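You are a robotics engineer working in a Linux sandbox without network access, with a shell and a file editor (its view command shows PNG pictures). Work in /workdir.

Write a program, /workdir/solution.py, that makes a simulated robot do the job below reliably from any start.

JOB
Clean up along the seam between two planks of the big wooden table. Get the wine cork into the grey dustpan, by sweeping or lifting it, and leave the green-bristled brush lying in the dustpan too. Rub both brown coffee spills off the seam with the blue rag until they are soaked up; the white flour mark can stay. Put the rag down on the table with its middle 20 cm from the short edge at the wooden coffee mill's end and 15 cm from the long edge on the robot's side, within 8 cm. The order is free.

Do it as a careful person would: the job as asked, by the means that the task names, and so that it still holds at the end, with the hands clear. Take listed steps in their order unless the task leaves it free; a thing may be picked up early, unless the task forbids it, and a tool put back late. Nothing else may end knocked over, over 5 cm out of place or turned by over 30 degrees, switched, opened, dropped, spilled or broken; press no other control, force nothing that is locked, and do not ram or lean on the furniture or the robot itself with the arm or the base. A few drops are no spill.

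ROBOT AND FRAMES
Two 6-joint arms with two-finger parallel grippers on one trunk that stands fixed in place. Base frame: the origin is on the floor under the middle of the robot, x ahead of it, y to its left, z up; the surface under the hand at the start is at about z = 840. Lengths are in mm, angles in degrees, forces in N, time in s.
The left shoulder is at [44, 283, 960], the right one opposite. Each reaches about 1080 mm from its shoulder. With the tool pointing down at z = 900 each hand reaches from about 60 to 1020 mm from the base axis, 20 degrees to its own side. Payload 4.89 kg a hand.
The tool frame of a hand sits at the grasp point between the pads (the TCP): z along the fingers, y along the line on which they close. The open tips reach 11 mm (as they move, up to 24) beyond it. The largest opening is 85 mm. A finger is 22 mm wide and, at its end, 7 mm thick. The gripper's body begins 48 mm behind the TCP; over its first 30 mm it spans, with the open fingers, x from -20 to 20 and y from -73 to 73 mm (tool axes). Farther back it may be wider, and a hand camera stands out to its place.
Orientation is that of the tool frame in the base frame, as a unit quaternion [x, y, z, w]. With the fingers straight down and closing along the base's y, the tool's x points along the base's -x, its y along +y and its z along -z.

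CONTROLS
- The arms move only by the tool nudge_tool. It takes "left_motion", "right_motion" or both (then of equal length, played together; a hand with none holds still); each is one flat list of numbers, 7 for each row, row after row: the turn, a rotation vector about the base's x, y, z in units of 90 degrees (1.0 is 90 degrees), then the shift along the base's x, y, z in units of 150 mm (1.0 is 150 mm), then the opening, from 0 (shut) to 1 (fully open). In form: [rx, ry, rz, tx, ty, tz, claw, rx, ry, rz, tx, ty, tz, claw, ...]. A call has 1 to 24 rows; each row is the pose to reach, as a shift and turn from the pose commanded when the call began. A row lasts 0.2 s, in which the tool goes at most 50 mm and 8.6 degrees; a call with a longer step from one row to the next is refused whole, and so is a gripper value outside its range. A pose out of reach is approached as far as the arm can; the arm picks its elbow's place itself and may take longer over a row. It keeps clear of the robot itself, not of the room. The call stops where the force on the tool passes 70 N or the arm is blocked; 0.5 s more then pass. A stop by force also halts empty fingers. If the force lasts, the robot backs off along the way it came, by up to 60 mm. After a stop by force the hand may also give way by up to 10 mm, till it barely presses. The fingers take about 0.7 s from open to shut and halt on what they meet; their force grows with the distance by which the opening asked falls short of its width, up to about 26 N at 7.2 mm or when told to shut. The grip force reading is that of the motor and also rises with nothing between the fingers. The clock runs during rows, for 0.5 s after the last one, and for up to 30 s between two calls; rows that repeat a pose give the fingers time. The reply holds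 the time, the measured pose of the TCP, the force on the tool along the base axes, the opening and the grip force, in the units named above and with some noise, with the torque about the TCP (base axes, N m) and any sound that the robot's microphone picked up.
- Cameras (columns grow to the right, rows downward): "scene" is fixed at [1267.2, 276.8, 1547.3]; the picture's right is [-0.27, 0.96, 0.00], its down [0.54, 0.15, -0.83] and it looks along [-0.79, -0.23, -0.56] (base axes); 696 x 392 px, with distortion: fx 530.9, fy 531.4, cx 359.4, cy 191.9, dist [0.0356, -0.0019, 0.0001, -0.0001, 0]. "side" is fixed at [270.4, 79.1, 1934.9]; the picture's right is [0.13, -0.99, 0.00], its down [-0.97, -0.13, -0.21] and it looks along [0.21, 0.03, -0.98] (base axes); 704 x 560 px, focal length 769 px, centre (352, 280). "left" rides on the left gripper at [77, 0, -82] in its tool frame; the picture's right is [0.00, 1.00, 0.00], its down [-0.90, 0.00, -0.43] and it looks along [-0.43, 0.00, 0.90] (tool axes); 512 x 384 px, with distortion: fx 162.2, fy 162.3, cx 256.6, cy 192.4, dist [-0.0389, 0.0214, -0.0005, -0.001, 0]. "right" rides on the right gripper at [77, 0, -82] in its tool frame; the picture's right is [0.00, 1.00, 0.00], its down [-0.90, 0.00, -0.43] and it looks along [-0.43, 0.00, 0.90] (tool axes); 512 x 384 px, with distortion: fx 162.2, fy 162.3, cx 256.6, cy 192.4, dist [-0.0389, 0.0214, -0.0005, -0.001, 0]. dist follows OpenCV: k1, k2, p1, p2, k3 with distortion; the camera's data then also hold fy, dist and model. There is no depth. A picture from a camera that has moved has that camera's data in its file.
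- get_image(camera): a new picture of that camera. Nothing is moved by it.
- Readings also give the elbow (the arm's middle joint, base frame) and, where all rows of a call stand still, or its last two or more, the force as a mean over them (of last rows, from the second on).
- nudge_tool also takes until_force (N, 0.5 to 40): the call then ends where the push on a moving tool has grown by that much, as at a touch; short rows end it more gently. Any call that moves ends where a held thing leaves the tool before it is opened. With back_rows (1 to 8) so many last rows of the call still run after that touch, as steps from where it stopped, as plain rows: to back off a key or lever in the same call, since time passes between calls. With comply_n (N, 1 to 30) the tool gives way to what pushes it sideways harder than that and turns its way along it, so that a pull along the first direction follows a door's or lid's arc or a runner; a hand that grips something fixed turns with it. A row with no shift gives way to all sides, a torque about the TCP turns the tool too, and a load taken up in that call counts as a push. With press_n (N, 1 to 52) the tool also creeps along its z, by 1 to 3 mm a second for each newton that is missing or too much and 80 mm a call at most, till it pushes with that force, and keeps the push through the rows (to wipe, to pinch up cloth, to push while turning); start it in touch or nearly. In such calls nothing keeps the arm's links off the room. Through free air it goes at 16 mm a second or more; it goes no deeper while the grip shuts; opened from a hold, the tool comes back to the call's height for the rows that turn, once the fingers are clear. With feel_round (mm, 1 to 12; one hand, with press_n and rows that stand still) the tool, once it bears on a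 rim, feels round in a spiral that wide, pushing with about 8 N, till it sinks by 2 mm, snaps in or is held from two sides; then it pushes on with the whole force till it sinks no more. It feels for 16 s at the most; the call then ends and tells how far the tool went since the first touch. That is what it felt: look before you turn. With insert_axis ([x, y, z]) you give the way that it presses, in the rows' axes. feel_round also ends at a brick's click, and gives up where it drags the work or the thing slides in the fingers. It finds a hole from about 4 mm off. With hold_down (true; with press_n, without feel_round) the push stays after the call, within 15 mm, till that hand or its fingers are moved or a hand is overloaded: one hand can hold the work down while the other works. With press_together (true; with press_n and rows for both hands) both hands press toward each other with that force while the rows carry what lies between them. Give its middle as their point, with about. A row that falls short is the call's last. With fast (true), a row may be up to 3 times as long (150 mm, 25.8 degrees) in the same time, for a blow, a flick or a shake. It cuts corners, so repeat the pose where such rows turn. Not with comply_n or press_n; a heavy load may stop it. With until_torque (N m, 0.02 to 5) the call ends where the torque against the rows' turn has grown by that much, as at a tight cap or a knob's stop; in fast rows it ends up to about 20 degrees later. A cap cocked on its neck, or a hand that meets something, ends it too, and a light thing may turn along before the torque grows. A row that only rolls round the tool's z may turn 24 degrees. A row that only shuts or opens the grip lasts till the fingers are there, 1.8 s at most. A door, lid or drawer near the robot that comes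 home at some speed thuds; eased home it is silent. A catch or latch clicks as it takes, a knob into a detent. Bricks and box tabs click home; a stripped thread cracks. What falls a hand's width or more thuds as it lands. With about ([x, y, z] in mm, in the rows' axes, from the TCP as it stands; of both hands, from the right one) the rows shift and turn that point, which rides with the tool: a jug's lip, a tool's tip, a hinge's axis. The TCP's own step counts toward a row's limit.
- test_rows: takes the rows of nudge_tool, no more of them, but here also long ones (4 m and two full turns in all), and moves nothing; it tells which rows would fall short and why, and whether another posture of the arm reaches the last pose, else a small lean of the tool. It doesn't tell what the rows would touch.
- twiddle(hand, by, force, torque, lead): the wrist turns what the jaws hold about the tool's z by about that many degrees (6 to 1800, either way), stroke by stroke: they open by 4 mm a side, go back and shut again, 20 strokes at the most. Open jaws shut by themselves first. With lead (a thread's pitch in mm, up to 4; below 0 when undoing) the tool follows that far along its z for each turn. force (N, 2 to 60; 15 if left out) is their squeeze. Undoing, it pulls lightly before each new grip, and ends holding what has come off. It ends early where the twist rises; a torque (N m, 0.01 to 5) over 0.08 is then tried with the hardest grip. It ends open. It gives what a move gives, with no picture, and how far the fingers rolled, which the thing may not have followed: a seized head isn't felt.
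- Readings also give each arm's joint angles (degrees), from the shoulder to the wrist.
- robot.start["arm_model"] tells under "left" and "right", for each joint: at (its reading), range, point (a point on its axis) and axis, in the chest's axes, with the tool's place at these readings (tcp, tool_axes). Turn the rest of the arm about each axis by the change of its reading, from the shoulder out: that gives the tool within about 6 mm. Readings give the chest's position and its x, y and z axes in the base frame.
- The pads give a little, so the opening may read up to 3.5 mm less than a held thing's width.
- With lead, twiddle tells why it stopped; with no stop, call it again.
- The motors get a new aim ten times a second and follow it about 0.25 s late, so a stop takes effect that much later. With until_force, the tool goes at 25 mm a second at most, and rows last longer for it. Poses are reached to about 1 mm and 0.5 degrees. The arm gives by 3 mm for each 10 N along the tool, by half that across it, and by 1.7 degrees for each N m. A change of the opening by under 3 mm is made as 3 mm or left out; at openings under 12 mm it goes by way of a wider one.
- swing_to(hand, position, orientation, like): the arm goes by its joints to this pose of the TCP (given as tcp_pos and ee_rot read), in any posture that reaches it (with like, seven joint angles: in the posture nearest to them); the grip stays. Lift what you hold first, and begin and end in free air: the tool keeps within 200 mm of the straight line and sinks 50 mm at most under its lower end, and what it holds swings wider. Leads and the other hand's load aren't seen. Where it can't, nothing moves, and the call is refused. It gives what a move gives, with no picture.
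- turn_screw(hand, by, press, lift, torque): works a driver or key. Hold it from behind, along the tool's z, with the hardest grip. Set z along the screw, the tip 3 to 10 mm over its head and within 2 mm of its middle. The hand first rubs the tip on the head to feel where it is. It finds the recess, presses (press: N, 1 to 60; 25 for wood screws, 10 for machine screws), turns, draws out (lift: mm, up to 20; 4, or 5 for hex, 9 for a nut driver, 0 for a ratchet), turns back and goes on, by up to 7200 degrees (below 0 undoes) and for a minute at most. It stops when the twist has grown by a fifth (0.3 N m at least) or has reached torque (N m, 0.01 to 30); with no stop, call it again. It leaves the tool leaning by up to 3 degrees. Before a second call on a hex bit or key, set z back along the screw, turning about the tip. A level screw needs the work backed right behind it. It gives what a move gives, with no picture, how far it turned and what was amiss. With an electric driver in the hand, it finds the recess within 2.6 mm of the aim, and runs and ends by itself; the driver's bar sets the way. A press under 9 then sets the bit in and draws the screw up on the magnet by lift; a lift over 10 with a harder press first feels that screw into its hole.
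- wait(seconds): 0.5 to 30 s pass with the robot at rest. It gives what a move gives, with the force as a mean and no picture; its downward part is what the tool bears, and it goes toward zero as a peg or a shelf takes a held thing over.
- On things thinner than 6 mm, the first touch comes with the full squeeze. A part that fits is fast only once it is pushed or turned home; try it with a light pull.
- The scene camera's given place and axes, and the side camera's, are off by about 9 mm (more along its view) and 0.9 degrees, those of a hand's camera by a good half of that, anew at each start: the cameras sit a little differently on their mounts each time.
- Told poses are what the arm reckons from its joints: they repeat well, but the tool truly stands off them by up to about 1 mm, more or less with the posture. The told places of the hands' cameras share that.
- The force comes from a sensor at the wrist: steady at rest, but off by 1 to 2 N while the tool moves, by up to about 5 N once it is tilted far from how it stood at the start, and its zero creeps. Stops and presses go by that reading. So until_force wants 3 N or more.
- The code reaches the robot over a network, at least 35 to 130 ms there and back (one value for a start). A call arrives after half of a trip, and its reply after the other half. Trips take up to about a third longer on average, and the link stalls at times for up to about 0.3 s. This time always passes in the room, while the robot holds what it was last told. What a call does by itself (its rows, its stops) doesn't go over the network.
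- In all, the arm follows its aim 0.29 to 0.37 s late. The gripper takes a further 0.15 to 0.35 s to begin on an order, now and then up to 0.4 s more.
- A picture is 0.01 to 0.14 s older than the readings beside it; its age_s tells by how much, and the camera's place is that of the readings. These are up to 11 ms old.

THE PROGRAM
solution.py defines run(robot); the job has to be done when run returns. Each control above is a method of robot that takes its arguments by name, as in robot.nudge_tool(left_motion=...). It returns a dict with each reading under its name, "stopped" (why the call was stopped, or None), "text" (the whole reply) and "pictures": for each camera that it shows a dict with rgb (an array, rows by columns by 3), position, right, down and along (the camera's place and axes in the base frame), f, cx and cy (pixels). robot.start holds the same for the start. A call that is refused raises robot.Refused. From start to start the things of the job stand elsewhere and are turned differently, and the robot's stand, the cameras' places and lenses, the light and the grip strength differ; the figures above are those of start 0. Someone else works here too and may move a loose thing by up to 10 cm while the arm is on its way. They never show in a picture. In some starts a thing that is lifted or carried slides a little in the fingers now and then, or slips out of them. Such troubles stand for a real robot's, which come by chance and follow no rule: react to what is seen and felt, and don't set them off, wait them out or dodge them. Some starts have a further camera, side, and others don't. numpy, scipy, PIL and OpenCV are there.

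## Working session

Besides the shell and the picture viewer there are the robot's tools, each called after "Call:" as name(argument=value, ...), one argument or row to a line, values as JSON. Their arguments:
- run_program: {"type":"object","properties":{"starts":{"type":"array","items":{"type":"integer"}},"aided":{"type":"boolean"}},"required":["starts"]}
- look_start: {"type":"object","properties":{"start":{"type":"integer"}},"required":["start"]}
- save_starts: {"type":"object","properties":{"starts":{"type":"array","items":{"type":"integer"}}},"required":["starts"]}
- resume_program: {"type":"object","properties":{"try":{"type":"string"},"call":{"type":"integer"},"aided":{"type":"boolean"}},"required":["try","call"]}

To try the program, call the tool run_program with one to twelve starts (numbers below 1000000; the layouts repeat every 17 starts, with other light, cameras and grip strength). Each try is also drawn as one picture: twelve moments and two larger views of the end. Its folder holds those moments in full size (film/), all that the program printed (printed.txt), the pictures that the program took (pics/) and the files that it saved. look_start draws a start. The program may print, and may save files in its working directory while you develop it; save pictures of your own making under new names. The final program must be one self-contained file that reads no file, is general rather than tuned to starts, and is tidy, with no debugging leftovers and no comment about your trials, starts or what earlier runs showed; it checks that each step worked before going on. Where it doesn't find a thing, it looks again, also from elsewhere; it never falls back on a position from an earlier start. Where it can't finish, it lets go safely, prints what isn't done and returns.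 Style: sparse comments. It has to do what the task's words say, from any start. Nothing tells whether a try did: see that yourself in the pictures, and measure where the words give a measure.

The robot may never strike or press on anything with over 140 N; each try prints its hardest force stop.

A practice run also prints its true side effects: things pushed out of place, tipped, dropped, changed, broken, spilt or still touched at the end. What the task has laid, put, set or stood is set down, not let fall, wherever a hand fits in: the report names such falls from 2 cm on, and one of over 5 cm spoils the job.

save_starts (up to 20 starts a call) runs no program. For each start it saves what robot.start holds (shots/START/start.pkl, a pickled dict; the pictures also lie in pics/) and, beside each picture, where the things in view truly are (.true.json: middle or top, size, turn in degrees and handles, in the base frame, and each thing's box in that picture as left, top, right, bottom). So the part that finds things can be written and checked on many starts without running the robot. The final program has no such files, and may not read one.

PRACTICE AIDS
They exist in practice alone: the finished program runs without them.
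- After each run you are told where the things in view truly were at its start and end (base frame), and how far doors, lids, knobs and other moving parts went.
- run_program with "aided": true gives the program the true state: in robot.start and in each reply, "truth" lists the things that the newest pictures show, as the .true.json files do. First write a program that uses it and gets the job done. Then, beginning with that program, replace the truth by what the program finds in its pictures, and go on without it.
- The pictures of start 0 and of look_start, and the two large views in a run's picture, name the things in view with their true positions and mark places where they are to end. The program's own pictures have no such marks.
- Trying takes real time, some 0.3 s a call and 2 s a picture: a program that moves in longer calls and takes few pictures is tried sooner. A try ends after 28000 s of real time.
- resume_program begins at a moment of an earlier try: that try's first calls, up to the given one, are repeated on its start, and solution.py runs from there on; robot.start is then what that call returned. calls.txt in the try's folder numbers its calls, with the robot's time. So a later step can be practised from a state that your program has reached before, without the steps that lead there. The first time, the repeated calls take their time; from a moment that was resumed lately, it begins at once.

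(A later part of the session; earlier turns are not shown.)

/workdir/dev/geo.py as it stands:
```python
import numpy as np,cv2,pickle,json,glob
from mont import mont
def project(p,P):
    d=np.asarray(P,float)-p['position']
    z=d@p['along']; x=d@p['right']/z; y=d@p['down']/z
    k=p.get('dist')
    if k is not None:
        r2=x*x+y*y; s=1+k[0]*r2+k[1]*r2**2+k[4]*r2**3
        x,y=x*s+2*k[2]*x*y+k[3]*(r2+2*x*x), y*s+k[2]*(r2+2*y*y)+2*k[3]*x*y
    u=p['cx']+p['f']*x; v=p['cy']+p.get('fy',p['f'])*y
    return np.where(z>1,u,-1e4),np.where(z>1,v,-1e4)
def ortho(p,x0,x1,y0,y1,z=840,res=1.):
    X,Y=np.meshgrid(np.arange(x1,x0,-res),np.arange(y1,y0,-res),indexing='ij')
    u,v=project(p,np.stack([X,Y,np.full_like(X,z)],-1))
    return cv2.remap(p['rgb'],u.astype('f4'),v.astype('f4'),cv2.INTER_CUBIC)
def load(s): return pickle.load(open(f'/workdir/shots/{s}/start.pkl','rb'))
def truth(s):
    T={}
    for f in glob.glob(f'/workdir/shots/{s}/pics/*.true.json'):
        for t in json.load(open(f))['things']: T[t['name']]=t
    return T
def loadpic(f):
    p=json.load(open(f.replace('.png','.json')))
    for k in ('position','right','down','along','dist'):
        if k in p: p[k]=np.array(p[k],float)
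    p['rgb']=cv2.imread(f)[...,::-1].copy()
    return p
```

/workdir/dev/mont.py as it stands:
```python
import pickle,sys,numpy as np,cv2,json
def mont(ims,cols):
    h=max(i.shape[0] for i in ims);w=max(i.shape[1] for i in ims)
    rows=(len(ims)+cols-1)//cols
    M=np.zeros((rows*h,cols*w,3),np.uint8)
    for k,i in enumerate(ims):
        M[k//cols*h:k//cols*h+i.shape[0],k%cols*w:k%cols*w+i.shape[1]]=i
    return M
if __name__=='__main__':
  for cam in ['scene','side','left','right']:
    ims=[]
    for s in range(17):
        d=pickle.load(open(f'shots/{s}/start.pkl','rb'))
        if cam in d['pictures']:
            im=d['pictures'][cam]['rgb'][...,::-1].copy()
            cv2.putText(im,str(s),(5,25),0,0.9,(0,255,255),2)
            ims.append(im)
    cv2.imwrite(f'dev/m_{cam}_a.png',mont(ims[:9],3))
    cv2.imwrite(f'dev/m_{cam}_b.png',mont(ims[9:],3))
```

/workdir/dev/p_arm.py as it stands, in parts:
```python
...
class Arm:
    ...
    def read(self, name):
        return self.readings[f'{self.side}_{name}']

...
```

Call:
run_program(
  starts=[1,3,5,6,7,11,13,15],
  aided=true,
)

```text
start 1: the program ran to its end; ended at 156 s after 85 calls; force stops 0; side effects: none; picture: runs/005_start1/film.png
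truly, at the start (base frame, mm): cork middle [646.0, 7.0, 850.0], turned -98.0 degrees; dustpan middle [500.0, 308.0, 872.0], turned -90.0 degrees; pastry brush middle [426.0, -160.0, 846.0], turned 67.0 degrees; blue rag middle [767.0, -258.0, 841.0], its own corners [[880.0, -347.0, 841.0], [858.0, -151.0, 841.0], [661.0, -172.0, 841.0], [683.0, -368.0, 841.0]], 100% lying open; preparing table top [830.0, 680.0, 840.0], turned 90.0 degrees
truly, at the end (base frame, mm): cork middle [452.0, 302.0, 854.0], turned -90.0 degrees; dustpan middle [500.0, 308.0, 872.0], turned -90.0 degrees; pastry brush middle [500.0, 247.0, 849.0], turned 34.0 degrees; blue rag middle [535.0, -177.0, 851.0], its own corners [[586.0, -198.0, 848.0], [607.0, -144.0, 843.0], [505.0, -159.0, 841.0], [471.0, -218.0, 845.0]], 29% lying open; preparing table top [830.0, 680.0, 840.0], turned 90.0 degrees
truly, parts that move: coffee mill drawer slides from 0 (shut) to 70 (open) mm: 0 at the start, 0 to 0 on the way, 0 at the end

start 3: the program ran to its end; ended at 145 s after 83 calls; force stops 0; side effects: none; picture: runs/005_start3/film.png
truly, at the start (base frame, mm): cork middle [543.0, 18.0, 850.0], turned -5.0 degrees; dustpan middle [500.0, 358.0, 872.0], turned -90.0 degrees; pastry brush middle [463.0, -219.0, 846.0], turned -40.0 degrees; blue rag middle [767.0, -208.0, 841.0], its own corners [[880.0, -297.0, 841.0], [858.0, -101.0, 841.0], [661.0, -122.0, 841.0], [683.0, -318.0, 841.0]], 100% lying open; preparing table top [830.0, 730.0, 840.0], turned 90.0 degrees; walnut middle [802.0, 302.0, 857.0], turned -166.0 degrees; nut bowl middle [830.0, 320.0, 859.0], turned 90.0 degrees; walnut middle [845.0, 311.0, 859.0], turned -31.0 degrees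; walnut middle [830.0, 353.0, 857.0], turned 86.0 degrees
truly, at the end (base frame, mm): cork middle [452.0, 351.0, 854.0], turned -90.0 degrees; dustpan middle [500.0, 358.0, 872.0], turned -90.0 degrees; pastry brush middle [506.0, 299.0, 849.0], turned 28.0 degrees; blue rag middle [528.0, -137.0, 854.0], its own corners [[567.0, -153.0, 841.0], [612.0, -134.0, 842.0], [498.0, -101.0, 842.0], [477.0, -173.0, 845.0]], 29% lying open; preparing table top [830.0, 730.0, 840.0], turned 90.0 degrees
truly, parts that move: coffee mill crank turns from 0 (shut) to 360 (open) degrees: 0 at the start, 0 to 0 on the way, 0 at the end; coffee mill drawer slides from 0 (shut) to 70 (open) mm: 0 at the start, 0 to 0 on the way, 0 at the end

start 5: the program ran to its end; ended at 148 s after 84 calls; force stops 0; side effects: none; picture: runs/005_start5/film.png
truly, at the start (base frame, mm): cork middle [546.0, 39.0, 850.0], turned 168.0 degrees; dustpan middle [450.0, 308.0, 872.0], turned -90.0 degrees; pastry brush middle [408.0, -84.0, 846.0], turned 5.0 degrees; blue rag middle [717.0, -258.0, 841.0], its own corners [[830.0, -347.0, 841.0], [808.0, -151.0, 841.0], [611.0, -172.0, 841.0], [633.0, -368.0, 841.0]], 100% lying open; walnut middle [752.0, 252.0, 857.0], turned -166.0 degrees; walnut middle [780.0, 303.0, 857.0], turned 86.0 degrees; nut bowl middle [780.0, 270.0, 859.0], turned 90.0 degrees; walnut middle [795.0, 261.0, 859.0], turned -31.0 degrees; orange half middle [750.0, 535.0, 871.0], turned 90.0 degrees; fruit board middle [750.0, 580.0, 847.0], turned 94.0 degrees; orange half middle [750.0, 625.0, 871.0], turned 90.0 degrees
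truly, at the end (base frame, mm): cork middle [401.0, 302.0, 854.0], turned 90.0 degrees; dustpan middle [450.0, 308.0, 872.0], turned -90.0 degrees; pastry brush middle [450.0, 246.0, 849.0], turned 35.0 degrees; blue rag middle [487.0, -172.0, 852.0], its own corners [[515.0, -182.0, 844.0], [565.0, -159.0, 841.0], [461.0, -154.0, 841.0], [426.0, -219.0, 853.0]], 31% lying open; preparing table top [780.0, 680.0, 840.0], turned 90.0 degrees; orange half middle [750.0, 625.0, 871.0], turned 90.0 degrees; orange half middle [750.0, 535.0, 871.0], turned 90.0 degrees; dry crust middle [896.0, 34.0, 855.0], turned -58.0 degrees; fruit board middle [750.0, 580.0, 847.0], turned 94.0 degrees
truly, parts that move: coffee mill drawer slides from 0 (shut) to 70 (open) mm: 0 at the start, 0 to 0 on the way, 0 at the end

start 6: the program ran to its end; ended at 216 s after 124 calls; force stops 0; side effects: none; picture: runs/005_start6/film.png
truly, at the start (base frame, mm): cork middle [582.0, 7.0, 850.0], turned 48.0 degrees; dustpan middle [500.0, 358.0, 872.0], turned -90.0 degrees; pastry brush middle [554.0, -146.0, 846.0], turned 104.0 degrees; blue rag middle [767.0, -208.0, 841.0], its own corners [[880.0, -297.0, 841.0], [858.0, -101.0, 841.0], [661.0, -122.0, 841.0], [683.0, -318.0, 841.0]], 100% lying open; preparing table top [830.0, 730.0, 840.0], turned 90.0 degrees; walnut middle [802.0, 302.0, 857.0], turned -166.0 degrees
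truly, at the end (base frame, mm): cork middle [453.0, 352.0, 854.0], turned 90.0 degrees; dustpan middle [500.0, 358.0, 872.0], turned -90.0 degrees; pastry brush middle [501.0, 297.0, 849.0], turned 34.0 degrees; blue rag middle [531.0, -130.0, 853.0], its own corners [[576.0, -168.0, 841.0], [613.0, -125.0, 844.0], [498.0, -135.0, 844.0], [498.0, -166.0, 842.0]], 25% lying open; preparing table top [830.0, 730.0, 840.0], turned 90.0 degrees
truly, parts that move: coffee mill drawer slides from 0 (shut) to 70 (open) mm: 0 at the start, 0 to 0 on the way, 0 at the end
TROUBLE stopped in row 13 (left hand): the held thing left the tool; the commanded pose is now the measured one
MOVED brush 1 74.60027173862879
TROUBLE stopped in row 6 (left hand): the held thing left the tool; the commanded pose is now the measured one

start 7: the program ran to its end; ended at 154 s after 91 calls; force stops 0; side effects: none; picture: runs/005_start7/film.png
truly, at the start (base frame, mm): cork middle [536.0, 73.0, 850.0], turned 128.0 degrees; dustpan middle [450.0, 358.0, 872.0], turned -90.0 degrees; pastry brush middle [385.0, -122.0, 846.0], turned 66.0 degrees; blue rag middle [717.0, -208.0, 841.0], its own corners [[830.0, -297.0, 841.0], [808.0, -101.0, 841.0], [611.0, -122.0, 841.0], [633.0, -318.0, 841.0]], 100% lying open; preparing table top [780.0, 730.0, 840.0], turned 90.0 degrees; walnut middle [752.0, 302.0, 857.0], turned -166.0 degrees; walnut middle [780.0, 353.0, 857.0], turned 86.0 degrees; nut bowl middle [780.0, 320.0, 859.0], turned 90.0 degrees; walnut middle [795.0, 311.0, 859.0], turned -31.0 degrees; orange half middle [750.0, 585.0, 871.0], turned 90.0 degrees
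truly, at the end (base frame, mm): cork middle [402.0, 352.0, 854.0], turned 90.0 degrees; dustpan middle [450.0, 358.0, 872.0], turned -90.0 degrees; pastry brush middle [449.0, 296.0, 849.0], turned 35.0 degrees; blue rag middle [484.0, -127.0, 855.0], its own corners [[554.0, -140.0, 846.0], [506.0, -118.0, 841.0], [443.0, -116.0, 841.0], [413.0, -162.0, 843.0]], 30% lying open; preparing table top [780.0, 730.0, 840.0], turned 90.0 degrees; orange half middle [750.0, 585.0, 871.0], turned 90.0 degrees; orange half middle [750.0, 675.0, 871.0], turned 90.0 degrees; fruit board middle [750.0, 630.0, 847.0], turned 94.0 degrees; bean jug middle [904.0, -222.0, 896.0], turned -70.0 degrees; dry crust middle [896.0, 84.0, 855.0], turned -58.0 degrees
truly, parts that move: coffee mill drawer slides from 0 (shut) to 70 (open) mm: 0 at the start, 0 to 0 on the way, 0 at the end
MOVED brush 1 47.4236228055175
MOVED brush 0 34.655446902326915

start 11: the program ran to its end; ended at 146 s after 84 calls; force stops 0; side effects: none; picture: runs/005_start11/film.png
truly, at the start (base frame, mm): cork middle [663.0, -100.0, 850.0], turned -6.0 degrees; dustpan middle [550.0, 358.0, 872.0], turned -90.0 degrees; pastry brush middle [590.0, -239.0, 846.0], turned -8.0 degrees; blue rag middle [817.0, -208.0, 841.0], its own corners [[930.0, -297.0, 841.0], [908.0, -101.0, 841.0], [711.0, -122.0, 841.0], [733.0, -318.0, 841.0]], 100% lying open; preparing table top [880.0, 730.0, 840.0], turned 90.0 degrees
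truly, at the end (base frame, mm): cork middle [502.0, 351.0, 854.0], turned -90.0 degrees; dustpan middle [550.0, 358.0, 872.0], turned -90.0 degrees; pastry brush middle [550.0, 296.0, 849.0], turned 34.0 degrees; blue rag middle [578.0, -140.0, 853.0], its own corners [[610.0, -123.0, 841.0], [594.0, -114.0, 841.0], [545.0, -147.0, 841.0], [545.0, -119.0, 845.0]], 22% lying open
truly, parts that move: coffee mill drawer slides from 0 (shut) to 70 (open) mm: 0 at the start, 0 to 0 on the way, 0 at the end

start 13: the program ran to its end; ended at 156 s after 86 calls; force stops 0; side effects: none; picture: runs/005_start13/film.png
truly, at the start (base frame, mm): cork middle [519.0, -25.0, 850.0], turned -148.0 degrees; dustpan middle [500.0, 308.0, 872.0], turned -90.0 degrees; pastry brush middle [468.0, -135.0, 846.0], turned -26.0 degrees; blue rag middle [767.0, -258.0, 841.0], its own corners [[880.0, -347.0, 841.0], [858.0, -151.0, 841.0], [661.0, -172.0, 841.0], [683.0, -368.0, 841.0]], 100% lying open; preparing table top [830.0, 680.0, 840.0], turned 90.0 degrees; walnut middle [802.0, 252.0, 857.0], turned -166.0 degrees; nut bowl middle [830.0, 270.0, 859.0], turned 90.0 degrees; walnut middle [830.0, 303.0, 857.0], turned 86.0 degrees; walnut middle [845.0, 261.0, 859.0], turned -31.0 degrees
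truly, at the end (base frame, mm): cork middle [453.0, 302.0, 854.0], turned -90.0 degrees; dustpan middle [500.0, 308.0, 872.0], turned -90.0 degrees; pastry brush middle [500.0, 246.0, 849.0], turned 35.0 degrees; blue rag middle [533.0, -178.0, 853.0], its own corners [[570.0, -207.0, 841.0], [594.0, -181.0, 841.0], [505.0, -159.0, 847.0], [478.0, -223.0, 849.0]], 28% lying open; preparing table top [830.0, 680.0, 840.0], turned 90.0 degrees
truly, parts that move: coffee mill drawer slides from 0 (shut) to 70 (open) mm: 0 at the start, 0 to 0 on the way, 0 at the end

start 15: the program ran to its end; ended at 164 s after 99 calls; force stops 0; side effects: none; picture: runs/005_start15/film.png
truly, at the start (base frame, mm): cork middle [602.0, -28.0, 850.0], turned 59.0 degrees; dustpan middle [550.0, 358.0, 872.0], turned -90.0 degrees; pastry brush middle [501.0, -239.0, 846.0], turned -82.0 degrees; blue rag middle [817.0, -208.0, 841.0], its own corners [[930.0, -297.0, 841.0], [908.0, -101.0, 841.0], [711.0, -122.0, 841.0], [733.0, -318.0, 841.0]], 100% lying open; preparing table top [880.0, 730.0, 840.0], turned 90.0 degrees
truly, at the end (base frame, mm): cork middle [502.0, 351.0, 854.0], turned 90.0 degrees; dustpan middle [550.0, 358.0, 872.0], turned -90.0 degrees; pastry brush middle [556.0, 303.0, 850.0], turned -144.0 degrees; blue rag middle [581.0, -126.0, 852.0], its own corners [[613.0, -129.0, 841.0], [653.0, -122.0, 841.0], [567.0, -98.0, 841.0], [528.0, -176.0, 844.0]], 31% lying open; preparing table top [880.0, 730.0, 840.0], turned 90.0 degrees
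truly, parts that move: coffee mill crank turns from 0 (shut) to 360 (open) degrees: 0 at the start, 0 to 0 on the way, 0 at the end; coffee mill drawer slides from 0 (shut) to 70 (open) mm: 0 at the start, 0 to 0 on the way, 0 at the end
TROUBLE stopped in row 9 (left hand): the held thing left the tool; the commanded pose is now the measured one
```

```bash
cd /workdir; cat > dev/lg.py <<'E'
import sys,glob,re
run=glob.glob(f'/workdir/runs/{sys.argv[1]}')[0]
L=open(run+'/log.txt').read().splitlines()
a,b=(int(sys.argv[2]),int(sys.argv[3])) if len(sys.argv)>2 else (0,len(L))
for i,l in enumerate(L[a:b],a):
    l=re.sub(r"\('stpan.*?\), ","",l); l=re.sub(r", \('e rag.*?\)","",l) if 'rag' not in l.split('[')[0] else re.sub(r"\('(cork|brush).*?\), ","",l)
    l=re.sub(r"\.0\b","",l); l=re.sub(r"stopped in row.*changed by.*","touch",l); l=re.sub(r"; the commanded.*","",l); l=re.sub(r" F=\[.*?,.*?,(.*?)\]",r" Fz\1",l)
    print(i,l.strip())
E
grep -n 'left the' runs/005_start*/log.txt | cut -c1-120; grep SOUND runs/005*/log.txt; python3 dev/lg.py 005_start6 2 75 | grep -v -E 'ground|spot' | grep -E 'look|left the'; python3 dev/lg.py 005_start7 | grep 'look.*brush[012]'; python3 dev/lg.py 005_start15 | grep -A6 -B6 'left the'
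```

```text
runs/005_start15/log.txt:38:  t=44.1 l [532.4, -38.2, 898.6] yaw=62 F=[-0.9, 0.3, -0.6] w=0.0 g=22.6  stopped in row 9 (
runs/005_start6/log.txt:39:  t=51.4 l [501.7, 108.2, 897.9] yaw=-143 F=[1.0, -1.3, -0.7] w=0.0 g=24.3  stopped in row 13
runs/005_start6/log.txt:63:  t=84.4 l [516.4, 86.6, 897.6] yaw=-140 F=[1.0, -0.4, 0.3] w=0.0 g=24.5  stopped in row 6 (l
2 look 1 survey [('cork', [582, 7, 850], 48, 0), ('brush', [554, -146, 846], 104, 0)]
4 look 2 cork0 [('cork', [582, 7, 850], 48, 0), ('brush', [554, -146, 846], 104, 0)]
6 look 3 cork1 [('cork', [582, 7, 850], 48, 0), ('brush', [554, -146, 846], 104, 0)]
9 look 4 cork2 [('cork', [582, 7, 850], 48, 0), ('brush', [554, -146, 846], 104, 0)]
14 look 5 corkheld [('cork', [582, 7, 882], 48, 0), ('brush', [554, -146, 846], 104, 0)]
17 look 6 corkput0 [('cork', [452, 116, 882], 90, 0), ('brush', [554, -146, 846], 104, 0)]
19 look 7 corkput1 [('cork', [452, 352, 882], 90, 0), ('brush', [554, -146, 846], 104, 0)]
23 look 8 corkdone [('cork', [453, 352, 854], 90, 0), ('brush', [554, -146, 846], 104, 0)]
26 look 9 brush0 [('cork', [453, 352, 854], 90, 0), ('brush', [554, -146, 846], 104, 0)]
28 look 10 brush1 [('cork', [453, 352, 854], 90, 0), ('brush', [554, -146, 846], 104, 0)]
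31 look 11 brush2 [('cork', [453, 352, 854], 90, 0), ('brush', [554, -146, 846], 104, 0)]
36 look 12 brushheld [('cork', [453, 352, 854], 90, 0), ('brush', [554, -146, 878], 104, 1)]
38 t=51.4 l [501.7, 108.2, 897.9] yaw=-143 Fz -0.7 w=0 g=24.3  stopped in row 13 (left hand): the held thing left the tool
43 look 13 survey [('cork', [453, 352, 854], 90, 0), ('brush', [521, 54, 846], 56, 0)]
45 look 14 brush0 [('cork', [453, 352, 854], 90, 0), ('brush', [521, 54, 846], 56, 0)]
47 look 15 brush1 [('cork', [453, 352, 854], 90, 0), ('brush', [565, -5, 846], 57, 0)]
50 look 16 brush0 [('cork', [453, 352, 854], 90, 0), ('brush', [567, -7, 846], 56, 0)]
52 look 17 brush1 [('cork', [453, 352, 854], 90, 0), ('brush', [567, -7, 846], 56, 0)]
55 look 18 brush2 [('cork', [453, 352, 854], 90, 0), ('brush', [567, -7, 846], 56, 0)]
60 look 19 brushheld [('cork', [453, 352, 854], 90, 0), ('brush', [567, -7, 877], 57, 0)]
62 t=84.4 l [516.4, 86.6, 897.6] yaw=-140 Fz 0.3 w=0 g=24.5  stopped in row 6 (left hand): the held thing left the tool
67 look 20 survey [('cork', [453, 352, 854], 90, 0), ('brush', [551, 31, 846], 51, 0)]
69 look 21 brush0 [('cork', [453, 352, 854], 90, 0), ('brush', [551, 31, 846], 51, 0)]
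71 look 22 brush1 [('cork', [453, 352, 854], 90, 0), ('brush', [551, 31, 846], 51, 0)]
74 look 23 brush2 [('cork', [453, 352, 854], 90, 0), ('brush', [551, 31, 846], 51, 0)]
25 look 9 brush0 [('cork', [402, 352, 854], 90, 0), ('brush', [385, -122, 846], 66, 0)]
27 look 10 brush1 [('cork', [402, 352, 854], 90, 0), ('brush', [420, -90, 846], 66, 0)]
30 look 11 brush0 [('cork', [402, 352, 854], 90, 0), ('brush', [445, -66, 846], 66, 0)]
32 look 12 brush0 [('cork', [402, 352, 854], 90, 0), ('brush', [445, -66, 846], 66, 0)]
34 look 13 brush1 [('cork', [402, 352, 854], 90, 0), ('brush', [445, -66, 846], 66, 0)]
37 look 14 brush2 [('cork', [402, 352, 854], 90, 0), ('brush', [445, -66, 846], 66, 0)]
31 ground 839.9471985550626
32 t=38.3 l [500.7, -239, 866.9] yaw=98 Fz -0.3 w=54.7 g=0.1
33 t=40.1 l [500.9, -239.1, 866.5] yaw=98 Fz -0.9 w=20.9 g=33.9
34 t=41.8 l [500.9, -239.1, 898.7] yaw=98 Fz -1.1 w=20.9 g=33.8
35 look 12 brushheld [('cork', [502, 351, 854], 90, 0), ('brush', [500, -239, 878], -82, 0)]
36 spot [117.  -6. 125.] 35
37 t=44.1 l [532.4, -38.2, 898.6] yaw=62 Fz -0.6 w=0 g=22.6  stopped in row 9 (left hand): the held thing left the tool
38 t=45.9 l [532.4, -38, 898.6] yaw=62 Fz 0.1 w=55.2 g=0.1
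39 t=47.8 l [532.6, -37.8, 1039.8] yaw=62 Fz -0.4 w=55.2 g=0
40 t=50.8 l [620.2, 39.9, 1180] yaw=-0 Fz -0.6 w=55.2 g=0.1
41 look 13 survey [('cork', [502, 351, 854], 90, 0), ('brush', [518, -105, 846], -105, 0)]
42 t=54.4 l [517.6, -104.8, 979.7] yaw=75 Fz 0.3 w=55.2 g=0.1
43 look 14 brush0 [('cork', [502, 351, 854], 90, 0), ('brush', [518, -105, 846], -105, 0)]
```

```bash
cd /workdir/dev; cat > data.py <<'E'
import glob,pickle,cv2,numpy as np,os
from mont import mont
def loadv(f):
    d=pickle.load(open(f,'rb')); d['pic']['rgb']=cv2.imdecode(d['pic']['rgb'],1); d['T']={t['name']:t for t in (d['truth'] or [])}
    d['name']=f.split('/')[-2]+'/'+f.split('/')[-1][:-4]; return d
def files(pat,runs='*'): return sorted(glob.glob(f'/workdir/runs/{runs}/v*_{pat}.pkl'))
def lab(im,t,s=.5):
    im=np.ascontiguousarray(im); cv2.putText(im,t,(3,14),0,s,(0,0,0),3); cv2.putText(im,t,(3,14),0,s,(0,255,255),1); return im
E
python3 - <<'E'
from data import *
ims=[]
for run in ['005_start15','005_start6','004_start9']:
  for t in ['cork2','corkput0','corkput1','brush1','brushput0','brushput1','brushdone','rag1']:
    d=loadv(files(t,run)[-1]); ims.append(lab(cv2.resize(d['pic']['rgb'][...,::-1],None,fx=.75,fy=.75,interpolation=cv2.INTER_AREA),d['name'][4:]))
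cv2.imwrite('o.png',mont(ims,4))
E
```

```text
(no output)
```

View /workdir/dev/o.png

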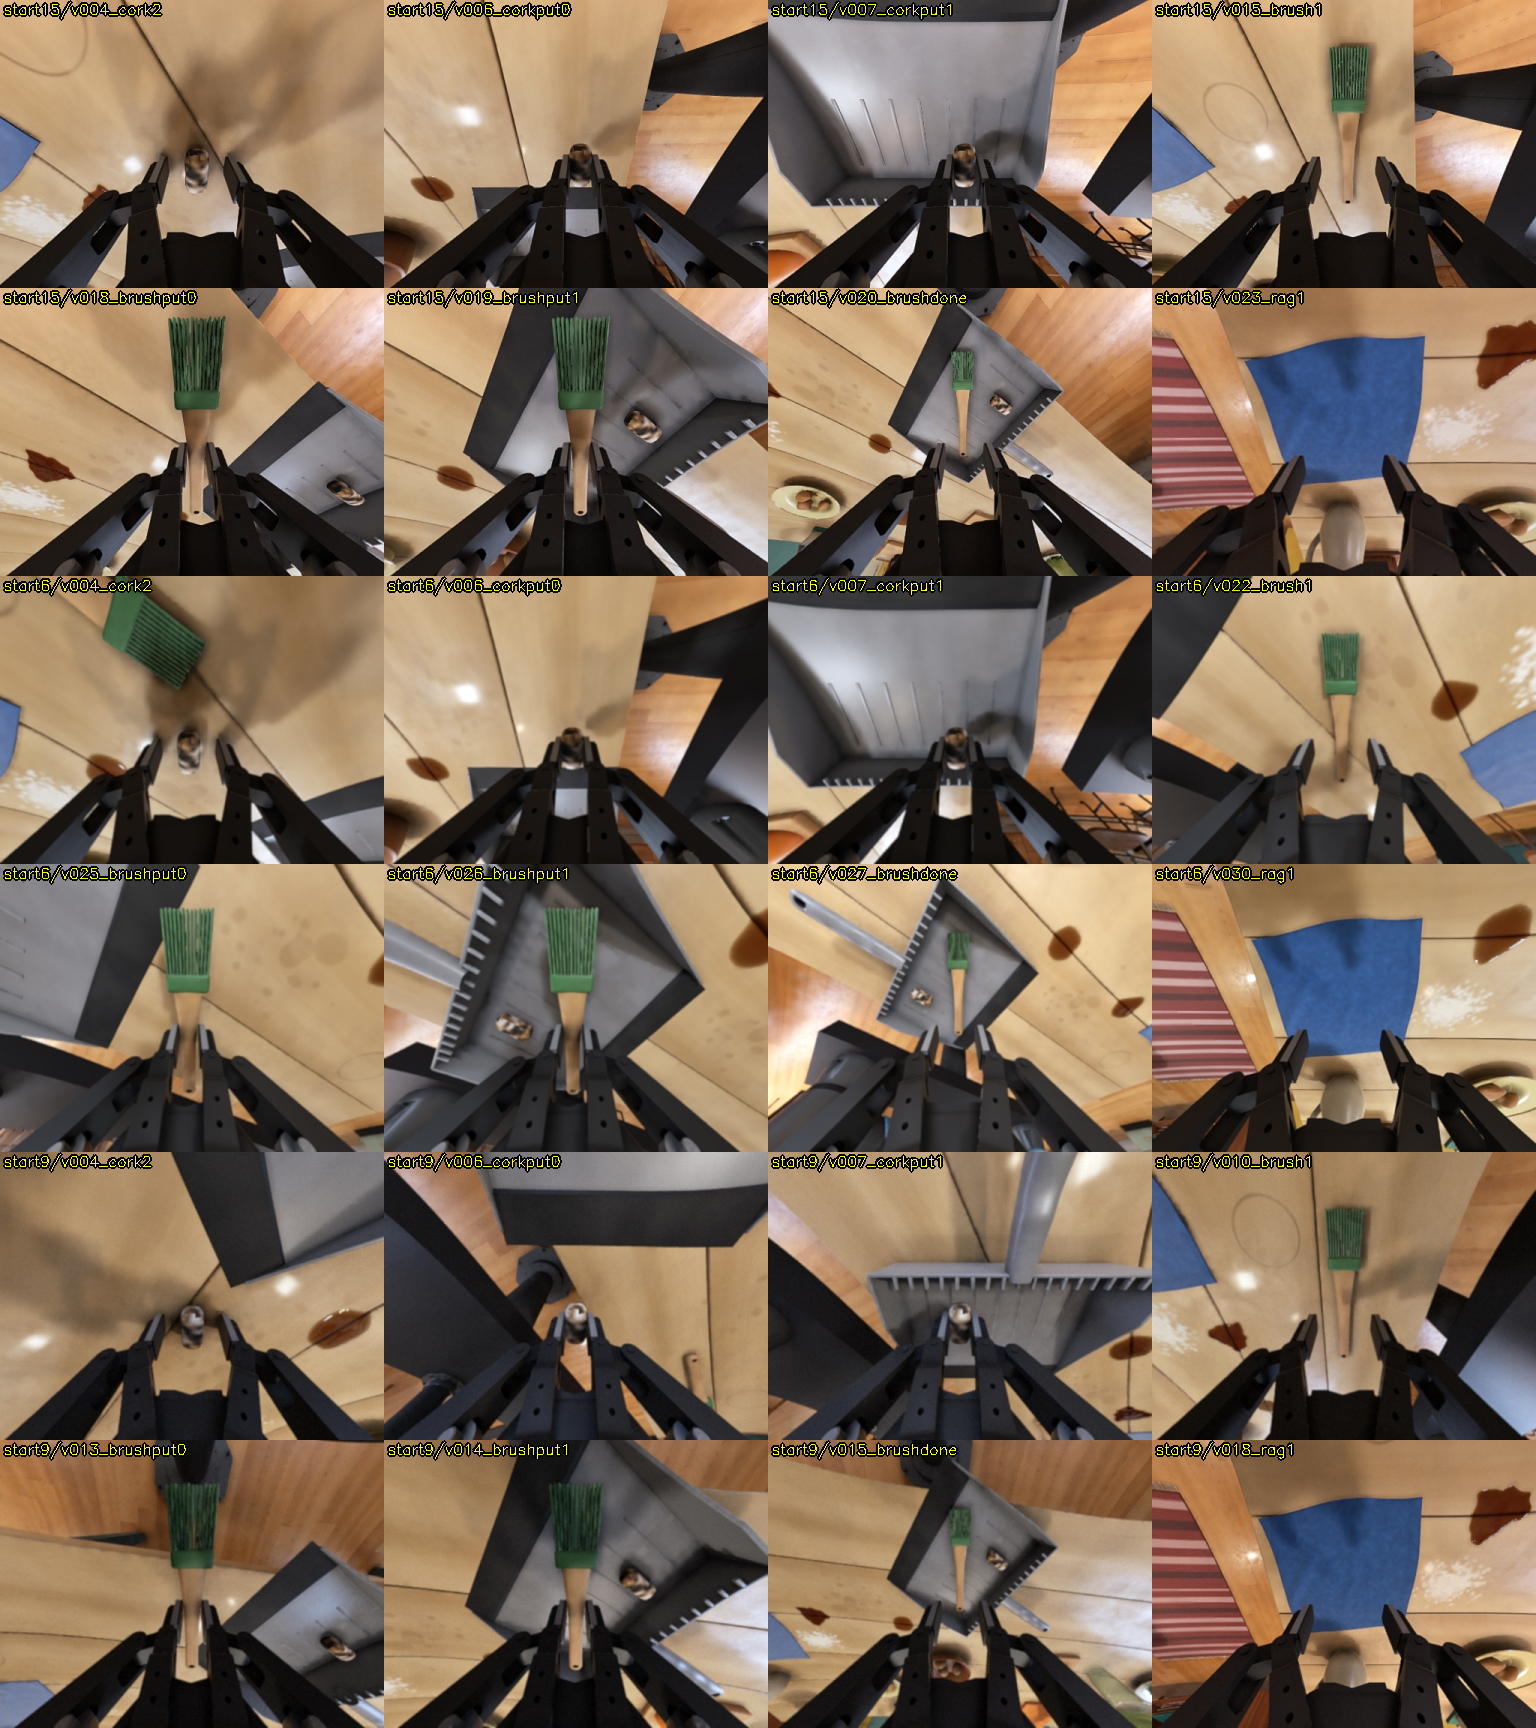

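Call:
save_starts(
  starts=[17,18,19,20,21,22,23,24,25,26,27,28,29,30,31,32,33,34,35,36],
)

```text
shots/17: start.pkl, pics/000_scene.true.json, pics/000_right.true.json, pics/000_left.true.json, pics/000_side.true.json
shots/18: start.pkl, pics/000_scene.true.json, pics/000_right.true.json, pics/000_left.true.json, pics/000_side.true.json
shots/19: start.pkl, pics/000_scene.true.json, pics/000_right.true.json, pics/000_left.true.json, pics/000_side.true.json
shots/20: start.pkl, pics/000_scene.true.json, pics/000_right.true.json, pics/000_left.true.json, pics/000_side.true.json
shots/21: start.pkl, pics/000_scene.true.json, pics/000_right.true.json, pics/000_left.true.json, pics/000_side.true.json
shots/22: start.pkl, pics/000_scene.true.json, pics/000_right.true.json, pics/000_left.true.json, pics/000_side.true.json
shots/23: start.pkl, pics/000_scene.true.json, pics/000_right.true.json, pics/000_left.true.json, pics/000_side.true.json
shots/24: start.pkl, pics/000_scene.true.json, pics/000_right.true.json, pics/000_left.true.json, pics/000_side.true.json
shots/25: start.pkl, pics/000_scene.true.json, pics/000_right.true.json, pics/000_left.true.json, pics/000_side.true.json
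shots/26: start.pkl, pics/000_scene.true.json, pics/000_right.true.json, pics/000_left.true.json, pics/000_side.true.json
shots/27: start.pkl, pics/000_scene.true.json, pics/000_right.true.json, pics/000_left.true.json, pics/000_side.true.json
shots/28: start.pkl, pics/000_scene.true.json, pics/000_right.true.json, pics/000_left.true.json, pics/000_side.true.json
shots/29: start.pkl, pics/000_scene.true.json, pics/000_right.true.json, pics/000_left.true.json, pics/000_side.true.json
shots/30: start.pkl, pics/000_scene.true.json, pics/000_right.true.json, pics/000_left.true.json, pics/000_side.true.json
shots/31: start.pkl, pics/000_scene.true.json, pics/000_right.true.json, pics/000_left.true.json, pics/000_side.true.json
shots/32: start.pkl, pics/000_scene.true.json, pics/000_right.true.json, pics/000_left.true.json, pics/000_side.true.json
shots/33: start.pkl, pics/000_scene.true.json, pics/000_right.true.json, pics/000_left.true.json, pics/000_side.true.json
shots/34: start.pkl, pics/000_scene.true.json, pics/000_right.true.json, pics/000_left.true.json, pics/000_side.true.json
shots/35: start.pkl, pics/000_scene.true.json, pics/000_right.true.json, pics/000_left.true.json, pics/000_side.true.json
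shots/36: start.pkl, pics/000_scene.true.json, pics/000_right.true.json, pics/000_left.true.json, pics/000_side.true.json
```

Call:
save_starts(
  starts=[37,38,39,40,41,42,43,44,45,46,47,48,49,50,51,52,53,54,55,56],
)

```text
shots/37: start.pkl, pics/000_scene.true.json, pics/000_right.true.json, pics/000_left.true.json, pics/000_side.true.json
shots/38: start.pkl, pics/000_scene.true.json, pics/000_right.true.json, pics/000_left.true.json, pics/000_side.true.json
shots/39: start.pkl, pics/000_scene.true.json, pics/000_right.true.json, pics/000_left.true.json, pics/000_side.true.json
shots/40: start.pkl, pics/000_scene.true.json, pics/000_right.true.json, pics/000_left.true.json, pics/000_side.true.json
shots/41: start.pkl, pics/000_scene.true.json, pics/000_right.true.json, pics/000_left.true.json, pics/000_side.true.json
shots/42: start.pkl, pics/000_scene.true.json, pics/000_right.true.json, pics/000_left.true.json, pics/000_side.true.json
shots/43: start.pkl, pics/000_scene.true.json, pics/000_right.true.json, pics/000_left.true.json, pics/000_side.true.json
shots/44: start.pkl, pics/000_scene.true.json, pics/000_right.true.json, pics/000_left.true.json, pics/000_side.true.json
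shots/45: start.pkl, pics/000_scene.true.json, pics/000_right.true.json, pics/000_left.true.json, pics/000_side.true.json
shots/46: start.pkl, pics/000_scene.true.json, pics/000_right.true.json, pics/000_left.true.json, pics/000_side.true.json
shots/47: start.pkl, pics/000_scene.true.json, pics/000_right.true.json, pics/000_left.true.json, pics/000_side.true.json
shots/48: start.pkl, pics/000_scene.true.json, pics/000_right.true.json, pics/000_left.true.json, pics/000_side.true.json
shots/49: start.pkl, pics/000_scene.true.json, pics/000_right.true.json, pics/000_left.true.json, pics/000_side.true.json
shots/50: start.pkl, pics/000_scene.true.json, pics/000_right.true.json, pics/000_left.true.json, pics/000_side.true.json
shots/51: start.pkl, pics/000_scene.true.json, pics/000_right.true.json, pics/000_left.true.json, pics/000_side.true.json
shots/52: start.pkl, pics/000_scene.true.json, pics/000_right.true.json, pics/000_left.true.json, pics/000_side.true.json
shots/53: start.pkl, pics/000_scene.true.json, pics/000_right.true.json, pics/000_left.true.json, pics/000_side.true.json
shots/54: start.pkl, pics/000_scene.true.json, pics/000_right.true.json, pics/000_left.true.json, pics/000_side.true.json
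shots/55: start.pkl, pics/000_scene.true.json, pics/000_right.true.json, pics/000_left.true.json, pics/000_side.true.json
shots/56: start.pkl, pics/000_scene.true.json, pics/000_right.true.json, pics/000_left.true.json, pics/000_side.true.json
```

```bash
cd /workdir/dev; python3 - <<'E'
from data import *
from geo import ortho,load,truth
ims=[]
for run in ['005_start1','005_start3','005_start5','005_start6','005_start7','005_start11','005_start13','005_start15','004_start9']:
  for t,k in [('survey',0),('cork0',0),('cork1',0),('cork2',0),('corkdone',0),('brushput1',0),('brushdone',0),('survey',-1),('scene',0)]:
    fs=files(t,run)
    if not fs: ims.append(np.zeros((160,160,3),'u1')); continue
    d=loadv(fs[k]); c=d['T'].get('cork',{'centre':[0,0,0]})['centre']
    ims.append(lab(ortho(d['pic'],c[0]-50,c[0]+50,c[1]-50,c[1]+50,c[2],.625)[...,::-1],run[9:]+' '+t,.4))
cv2.imwrite('o.png',mont(ims,9))
for s in range(17,57):
    a,b=truth(s),truth(s%17)
    dif=[n for n in ('cork','dustpan','pastry brush','blue rag') if a[n]['centre']!=b[n]['centre']]
    if dif or 'side' not in load(s)['pictures']: print(s,dif,list(load(s)['pictures']))
E
```

```text
26 ['dustpan'] ['scene', 'right', 'left', 'side']
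```

View /workdir/dev/o.png

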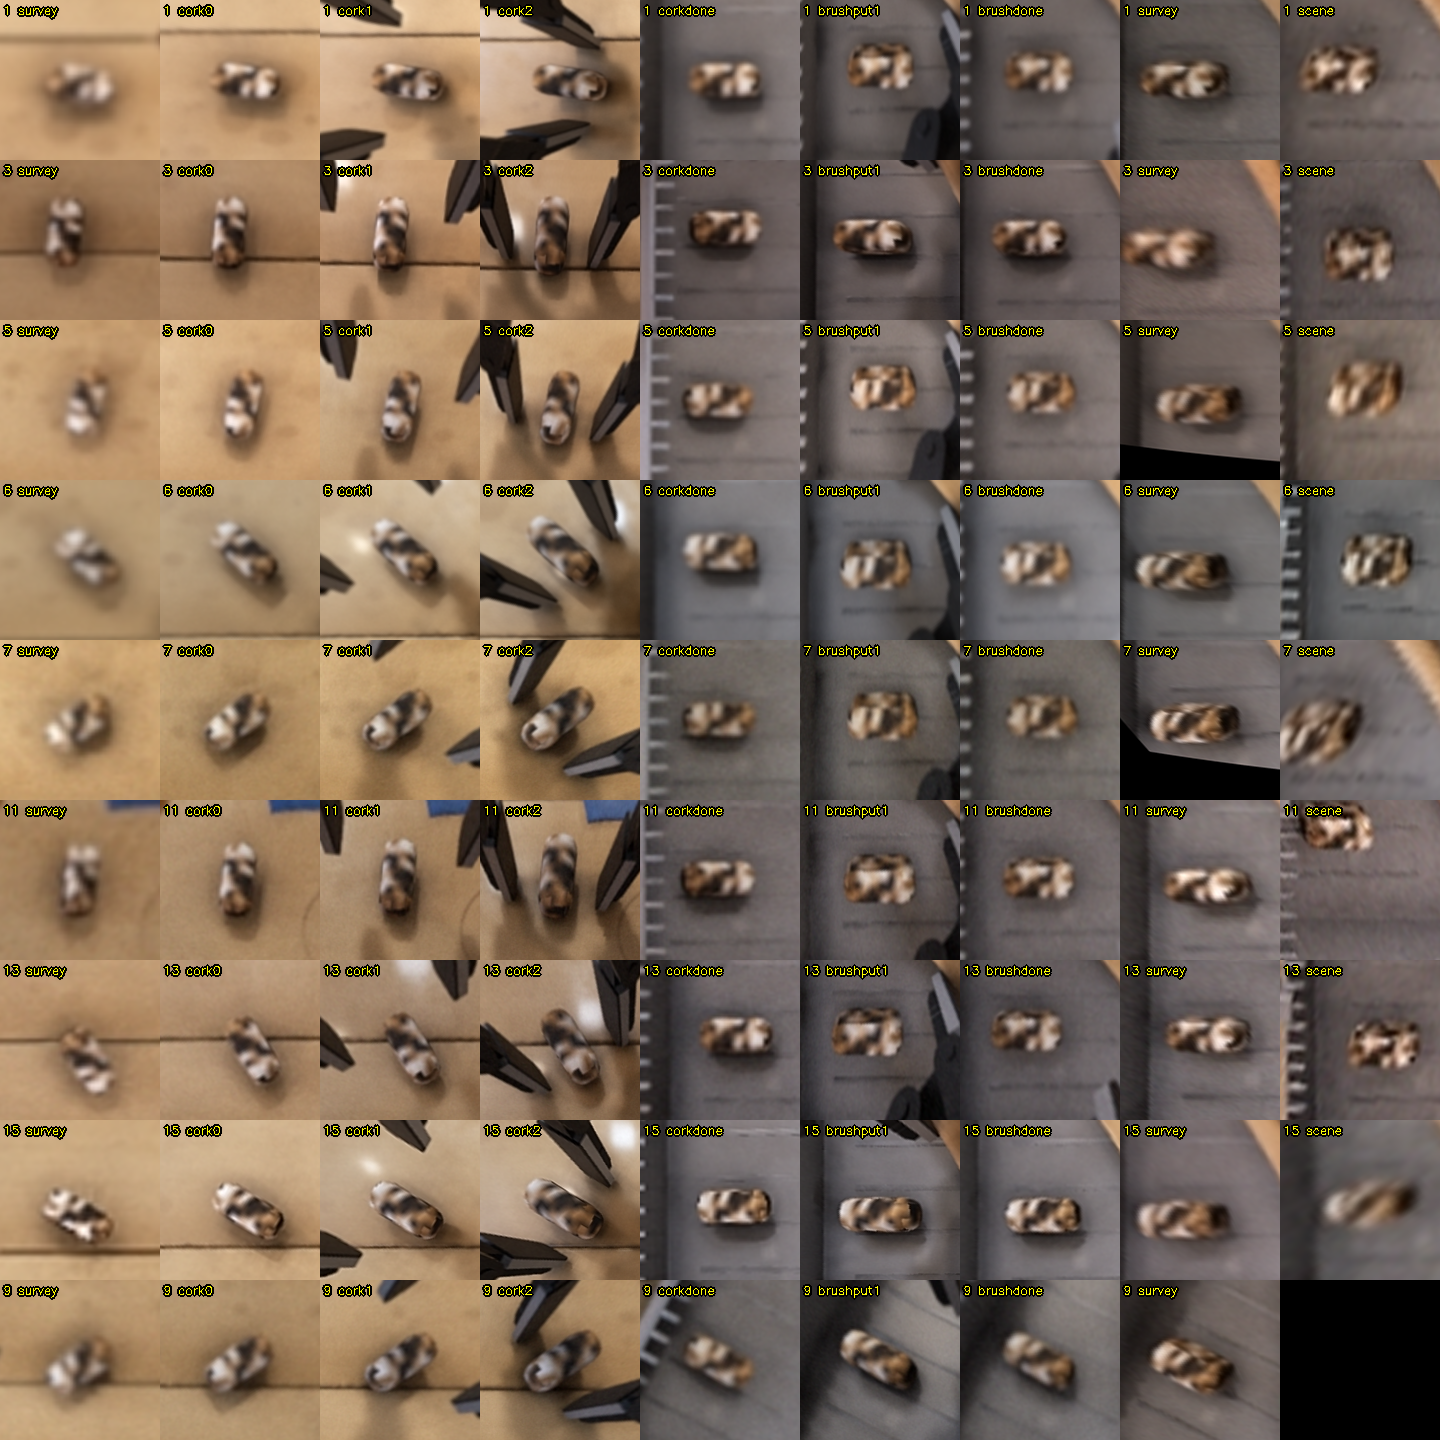

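```bash
cd /workdir/dev; cat > stats.py <<'E'
from data import *
from geo import *
def samp(p,P):
    P=np.array(P,float); u,v=project(p,P); h,w=p['rgb'].shape[:2]
    ok=(u>1)&(u<w-2)&(v>1)&(v<(h-2 if p['f']>200 else 205))
    return p['rgb'][v[ok].astype(int),u[ok].astype(int)].astype(float)+4
def feat(c): return np.stack([np.log(c.sum(-1)/3),np.log(c[...,1]/c[...,0]),np.log(c[...,2]/c[...,0])],-1)
def box(c,yaw,a,b,z):
    u=np.array([np.cos(np.radians(yaw)),np.sin(np.radians(yaw))]);v=np.array([-u[1],u[0]])
    return [[*(np.array(c[:2])+i*u+j*v),z] for i in np.linspace(*a,9) for j in np.linspace(*b,9)]
out={}
for s in range(57):
    d=load(s);T=truth(s); o=np.array(T['blue rag']['centre'][:2])-[767,-258]; pan=T['dustpan']; br=T['pastry brush']
    for cam,p in d['pictures'].items():
        w=samp(p,box(o+[560,-100],0,(-140,90),(-240,180),840))
        if len(w)<20: continue
        w=np.median(feat(w),0); out.setdefault('wood raw',[]).append(w)
        for n,P in dict(rag=box(o+[740,-240],0,(-40,40),(-40,40),841),s1=box(o+[680,-88],0,(-8,8),(-8,8),840),s2=box(o+[680,140],0,(-10,10),(-10,10),840),
            floor=box(o+[600,-440],0,(-100,100),(-30,30),840),floor2=box(o+[340,-280],0,(-15,15),(-60,60),840),flour=box(o+[772,-95],0,(-10,10),(-10,10),840),bowl=box(o+[830,270],0,(-60,60),(-60,60),865),
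            pan=box(pan['centre'],pan['yaw'],(10,100),(-80,80),843),lip=box(pan['centre'],pan['yaw'],(143,155),(-80,80),842),
            head=box(br['centre'],br['yaw'],(58,88),(-7,7),851),handle=box(br['centre'],br['yaw'],(-40,25),(-2,2),850)).items():
            c=samp(p,P)
            if len(c)>30 and (cam in('left','right') or n not in('handle','head','s1','s2','lip')): out.setdefault(n,[]).append(np.median(feat(c),0)-w)
for n,v in out.items():
    v=np.array(v); print(f'{n:9s}',len(v),*[np.round(np.percentile(v[:,i],[2,10,50,90,98]),2) for i in range(3)])
for f in files('*','005_start7'):
    d=loadv(f); c=feat(samp(d['pic'],box([600,0],0,(-200,250),(-300,300),840))); c=c[(c[:,2]<-.3)&(c[:,1]>-.35)&(c[:,0]>4.3)]
    print(d['camera'][0],len(c),np.round(np.median(c,0),2),end='; ')
E
python3 stats.py
```

```text
wood raw  228 [4.85 4.89 5.   5.11 5.18] [-0.31 -0.27 -0.23 -0.19 -0.16] [-0.72 -0.64 -0.56 -0.47 -0.44]
rag       127 [-0.53 -0.51 -0.47 -0.37 -0.31] [0.42 0.48 0.62 0.66 0.68] [1.06 1.17 1.37 1.44 1.47]
floor     191 [-0.85 -0.45 -0.21 -0.03  0.08] [-0.31 -0.25 -0.17 -0.05  0.16] [-0.52 -0.47 -0.3   0.08  0.51]
floor2    191 [-1.76 -0.55 -0.35 -0.04  0.02] [-0.27 -0.25 -0.2  -0.08  0.04] [-0.59 -0.54 -0.38 -0.11  0.24]
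flour     118 [0.22 0.33 0.38 0.43 0.44] [0.12 0.15 0.17 0.18 0.2 ] [0.31 0.39 0.43 0.47 0.5 ]
pan       222 [-0.24 -0.2  -0.14 -0.08 -0.05] [0.13 0.14 0.15 0.17 0.18] [0.41 0.44 0.47 0.5  0.52]
lip       114 [-1.29 -1.24 -1.16 -1.05 -1.  ] [0.08 0.11 0.14 0.15 0.16] [0.32 0.4  0.43 0.46 0.48]
head      110 [-1.08 -1.02 -0.86 -0.7  -0.49] [0.3  0.38 0.48 0.52 0.55] [0.27 0.33 0.41 0.5  0.54]
handle    111 [-0.44 -0.24 -0.1  -0.02  0.03] [-0.12 -0.09 -0.07 -0.03 -0.02] [-0.28 -0.18 -0.13 -0.05 -0.01]
bowl      83 [-0.73 -0.69 -0.59 -0.5  -0.41] [-0.28 -0.27 -0.24 -0.1   0.04] [-0.41 -0.39 -0.31 -0.07  0.24]
s1        65 [-1.31 -1.29 -1.12 -0.97 -0.64] [-0.77 -0.73 -0.6  -0.5  -0.28] [-1.68 -1.52 -1.27 -1.06 -0.5 ]
s2        69 [-1.   -0.95 -0.88 -0.81 -0.73] [-0.51 -0.5  -0.45 -0.4  -0.34] [-1.2  -1.14 -1.05 -0.84 -0.56]
l 42 [ 5.14 -0.19 -0.51]; l 19 [ 5.04 -0.18 -0.5 ]; l 9 [ 5.1  -0.19 -0.52]; l 5 [ 5.   -0.21 -0.55]; l 10 [ 5.11 -0.18 -0.5 ]; l 4 [ 5.2  -0.18 -0.5 ]; l 0 [nan nan nan]; l 3 [ 4.89 -0.2  -0.54]; l 13 [ 5.06 -0.19 -0.52]; l 8 [ 5.1  -0.19 -0.52]; l 16 [ 5.06 -0.19 -0.51]; l 17 [ 5.09 -0.2  -0.54]; l 10 [ 4.96 -0.19 -0.53]; l 7 [ 5.03 -0.2  -0.55]; l 8 [ 5.07 -0.19 -0.52]; l 6 [ 4.99 -0.21 -0.57]; l 3 [ 5.1  -0.19 -0.54]; l 11 [ 5.07 -0.19 -0.53]; r 42 [ 4.96 -0.2  -0.49]; r 27 [ 5.09 -0.2  -0.44]; r 5 [ 5.   -0.21 -0.53]; r 0 [nan nan nan]; r 18 [ 5.05 -0.21 -0.49]; r 26 [ 4.92 -0.2  -0.49]; r 30 [ 4.95 -0.21 -0.52]; r 24 [ 4.93 -0.2  -0.47]; r 49 [ 5.04 -0.19 -0.49]; s 63 [ 5.08 -0.19 -0.46]; 
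numpy/_core/fromnumeric.py:3860: RuntimeWarning: Mean of empty slice.
  return _methods._mean(a, axis=axis, dtype=dtype,
numpy/_core/_methods.py:136: RuntimeWarning: invalid value encountered in divide
  ret = um.true_divide(
```

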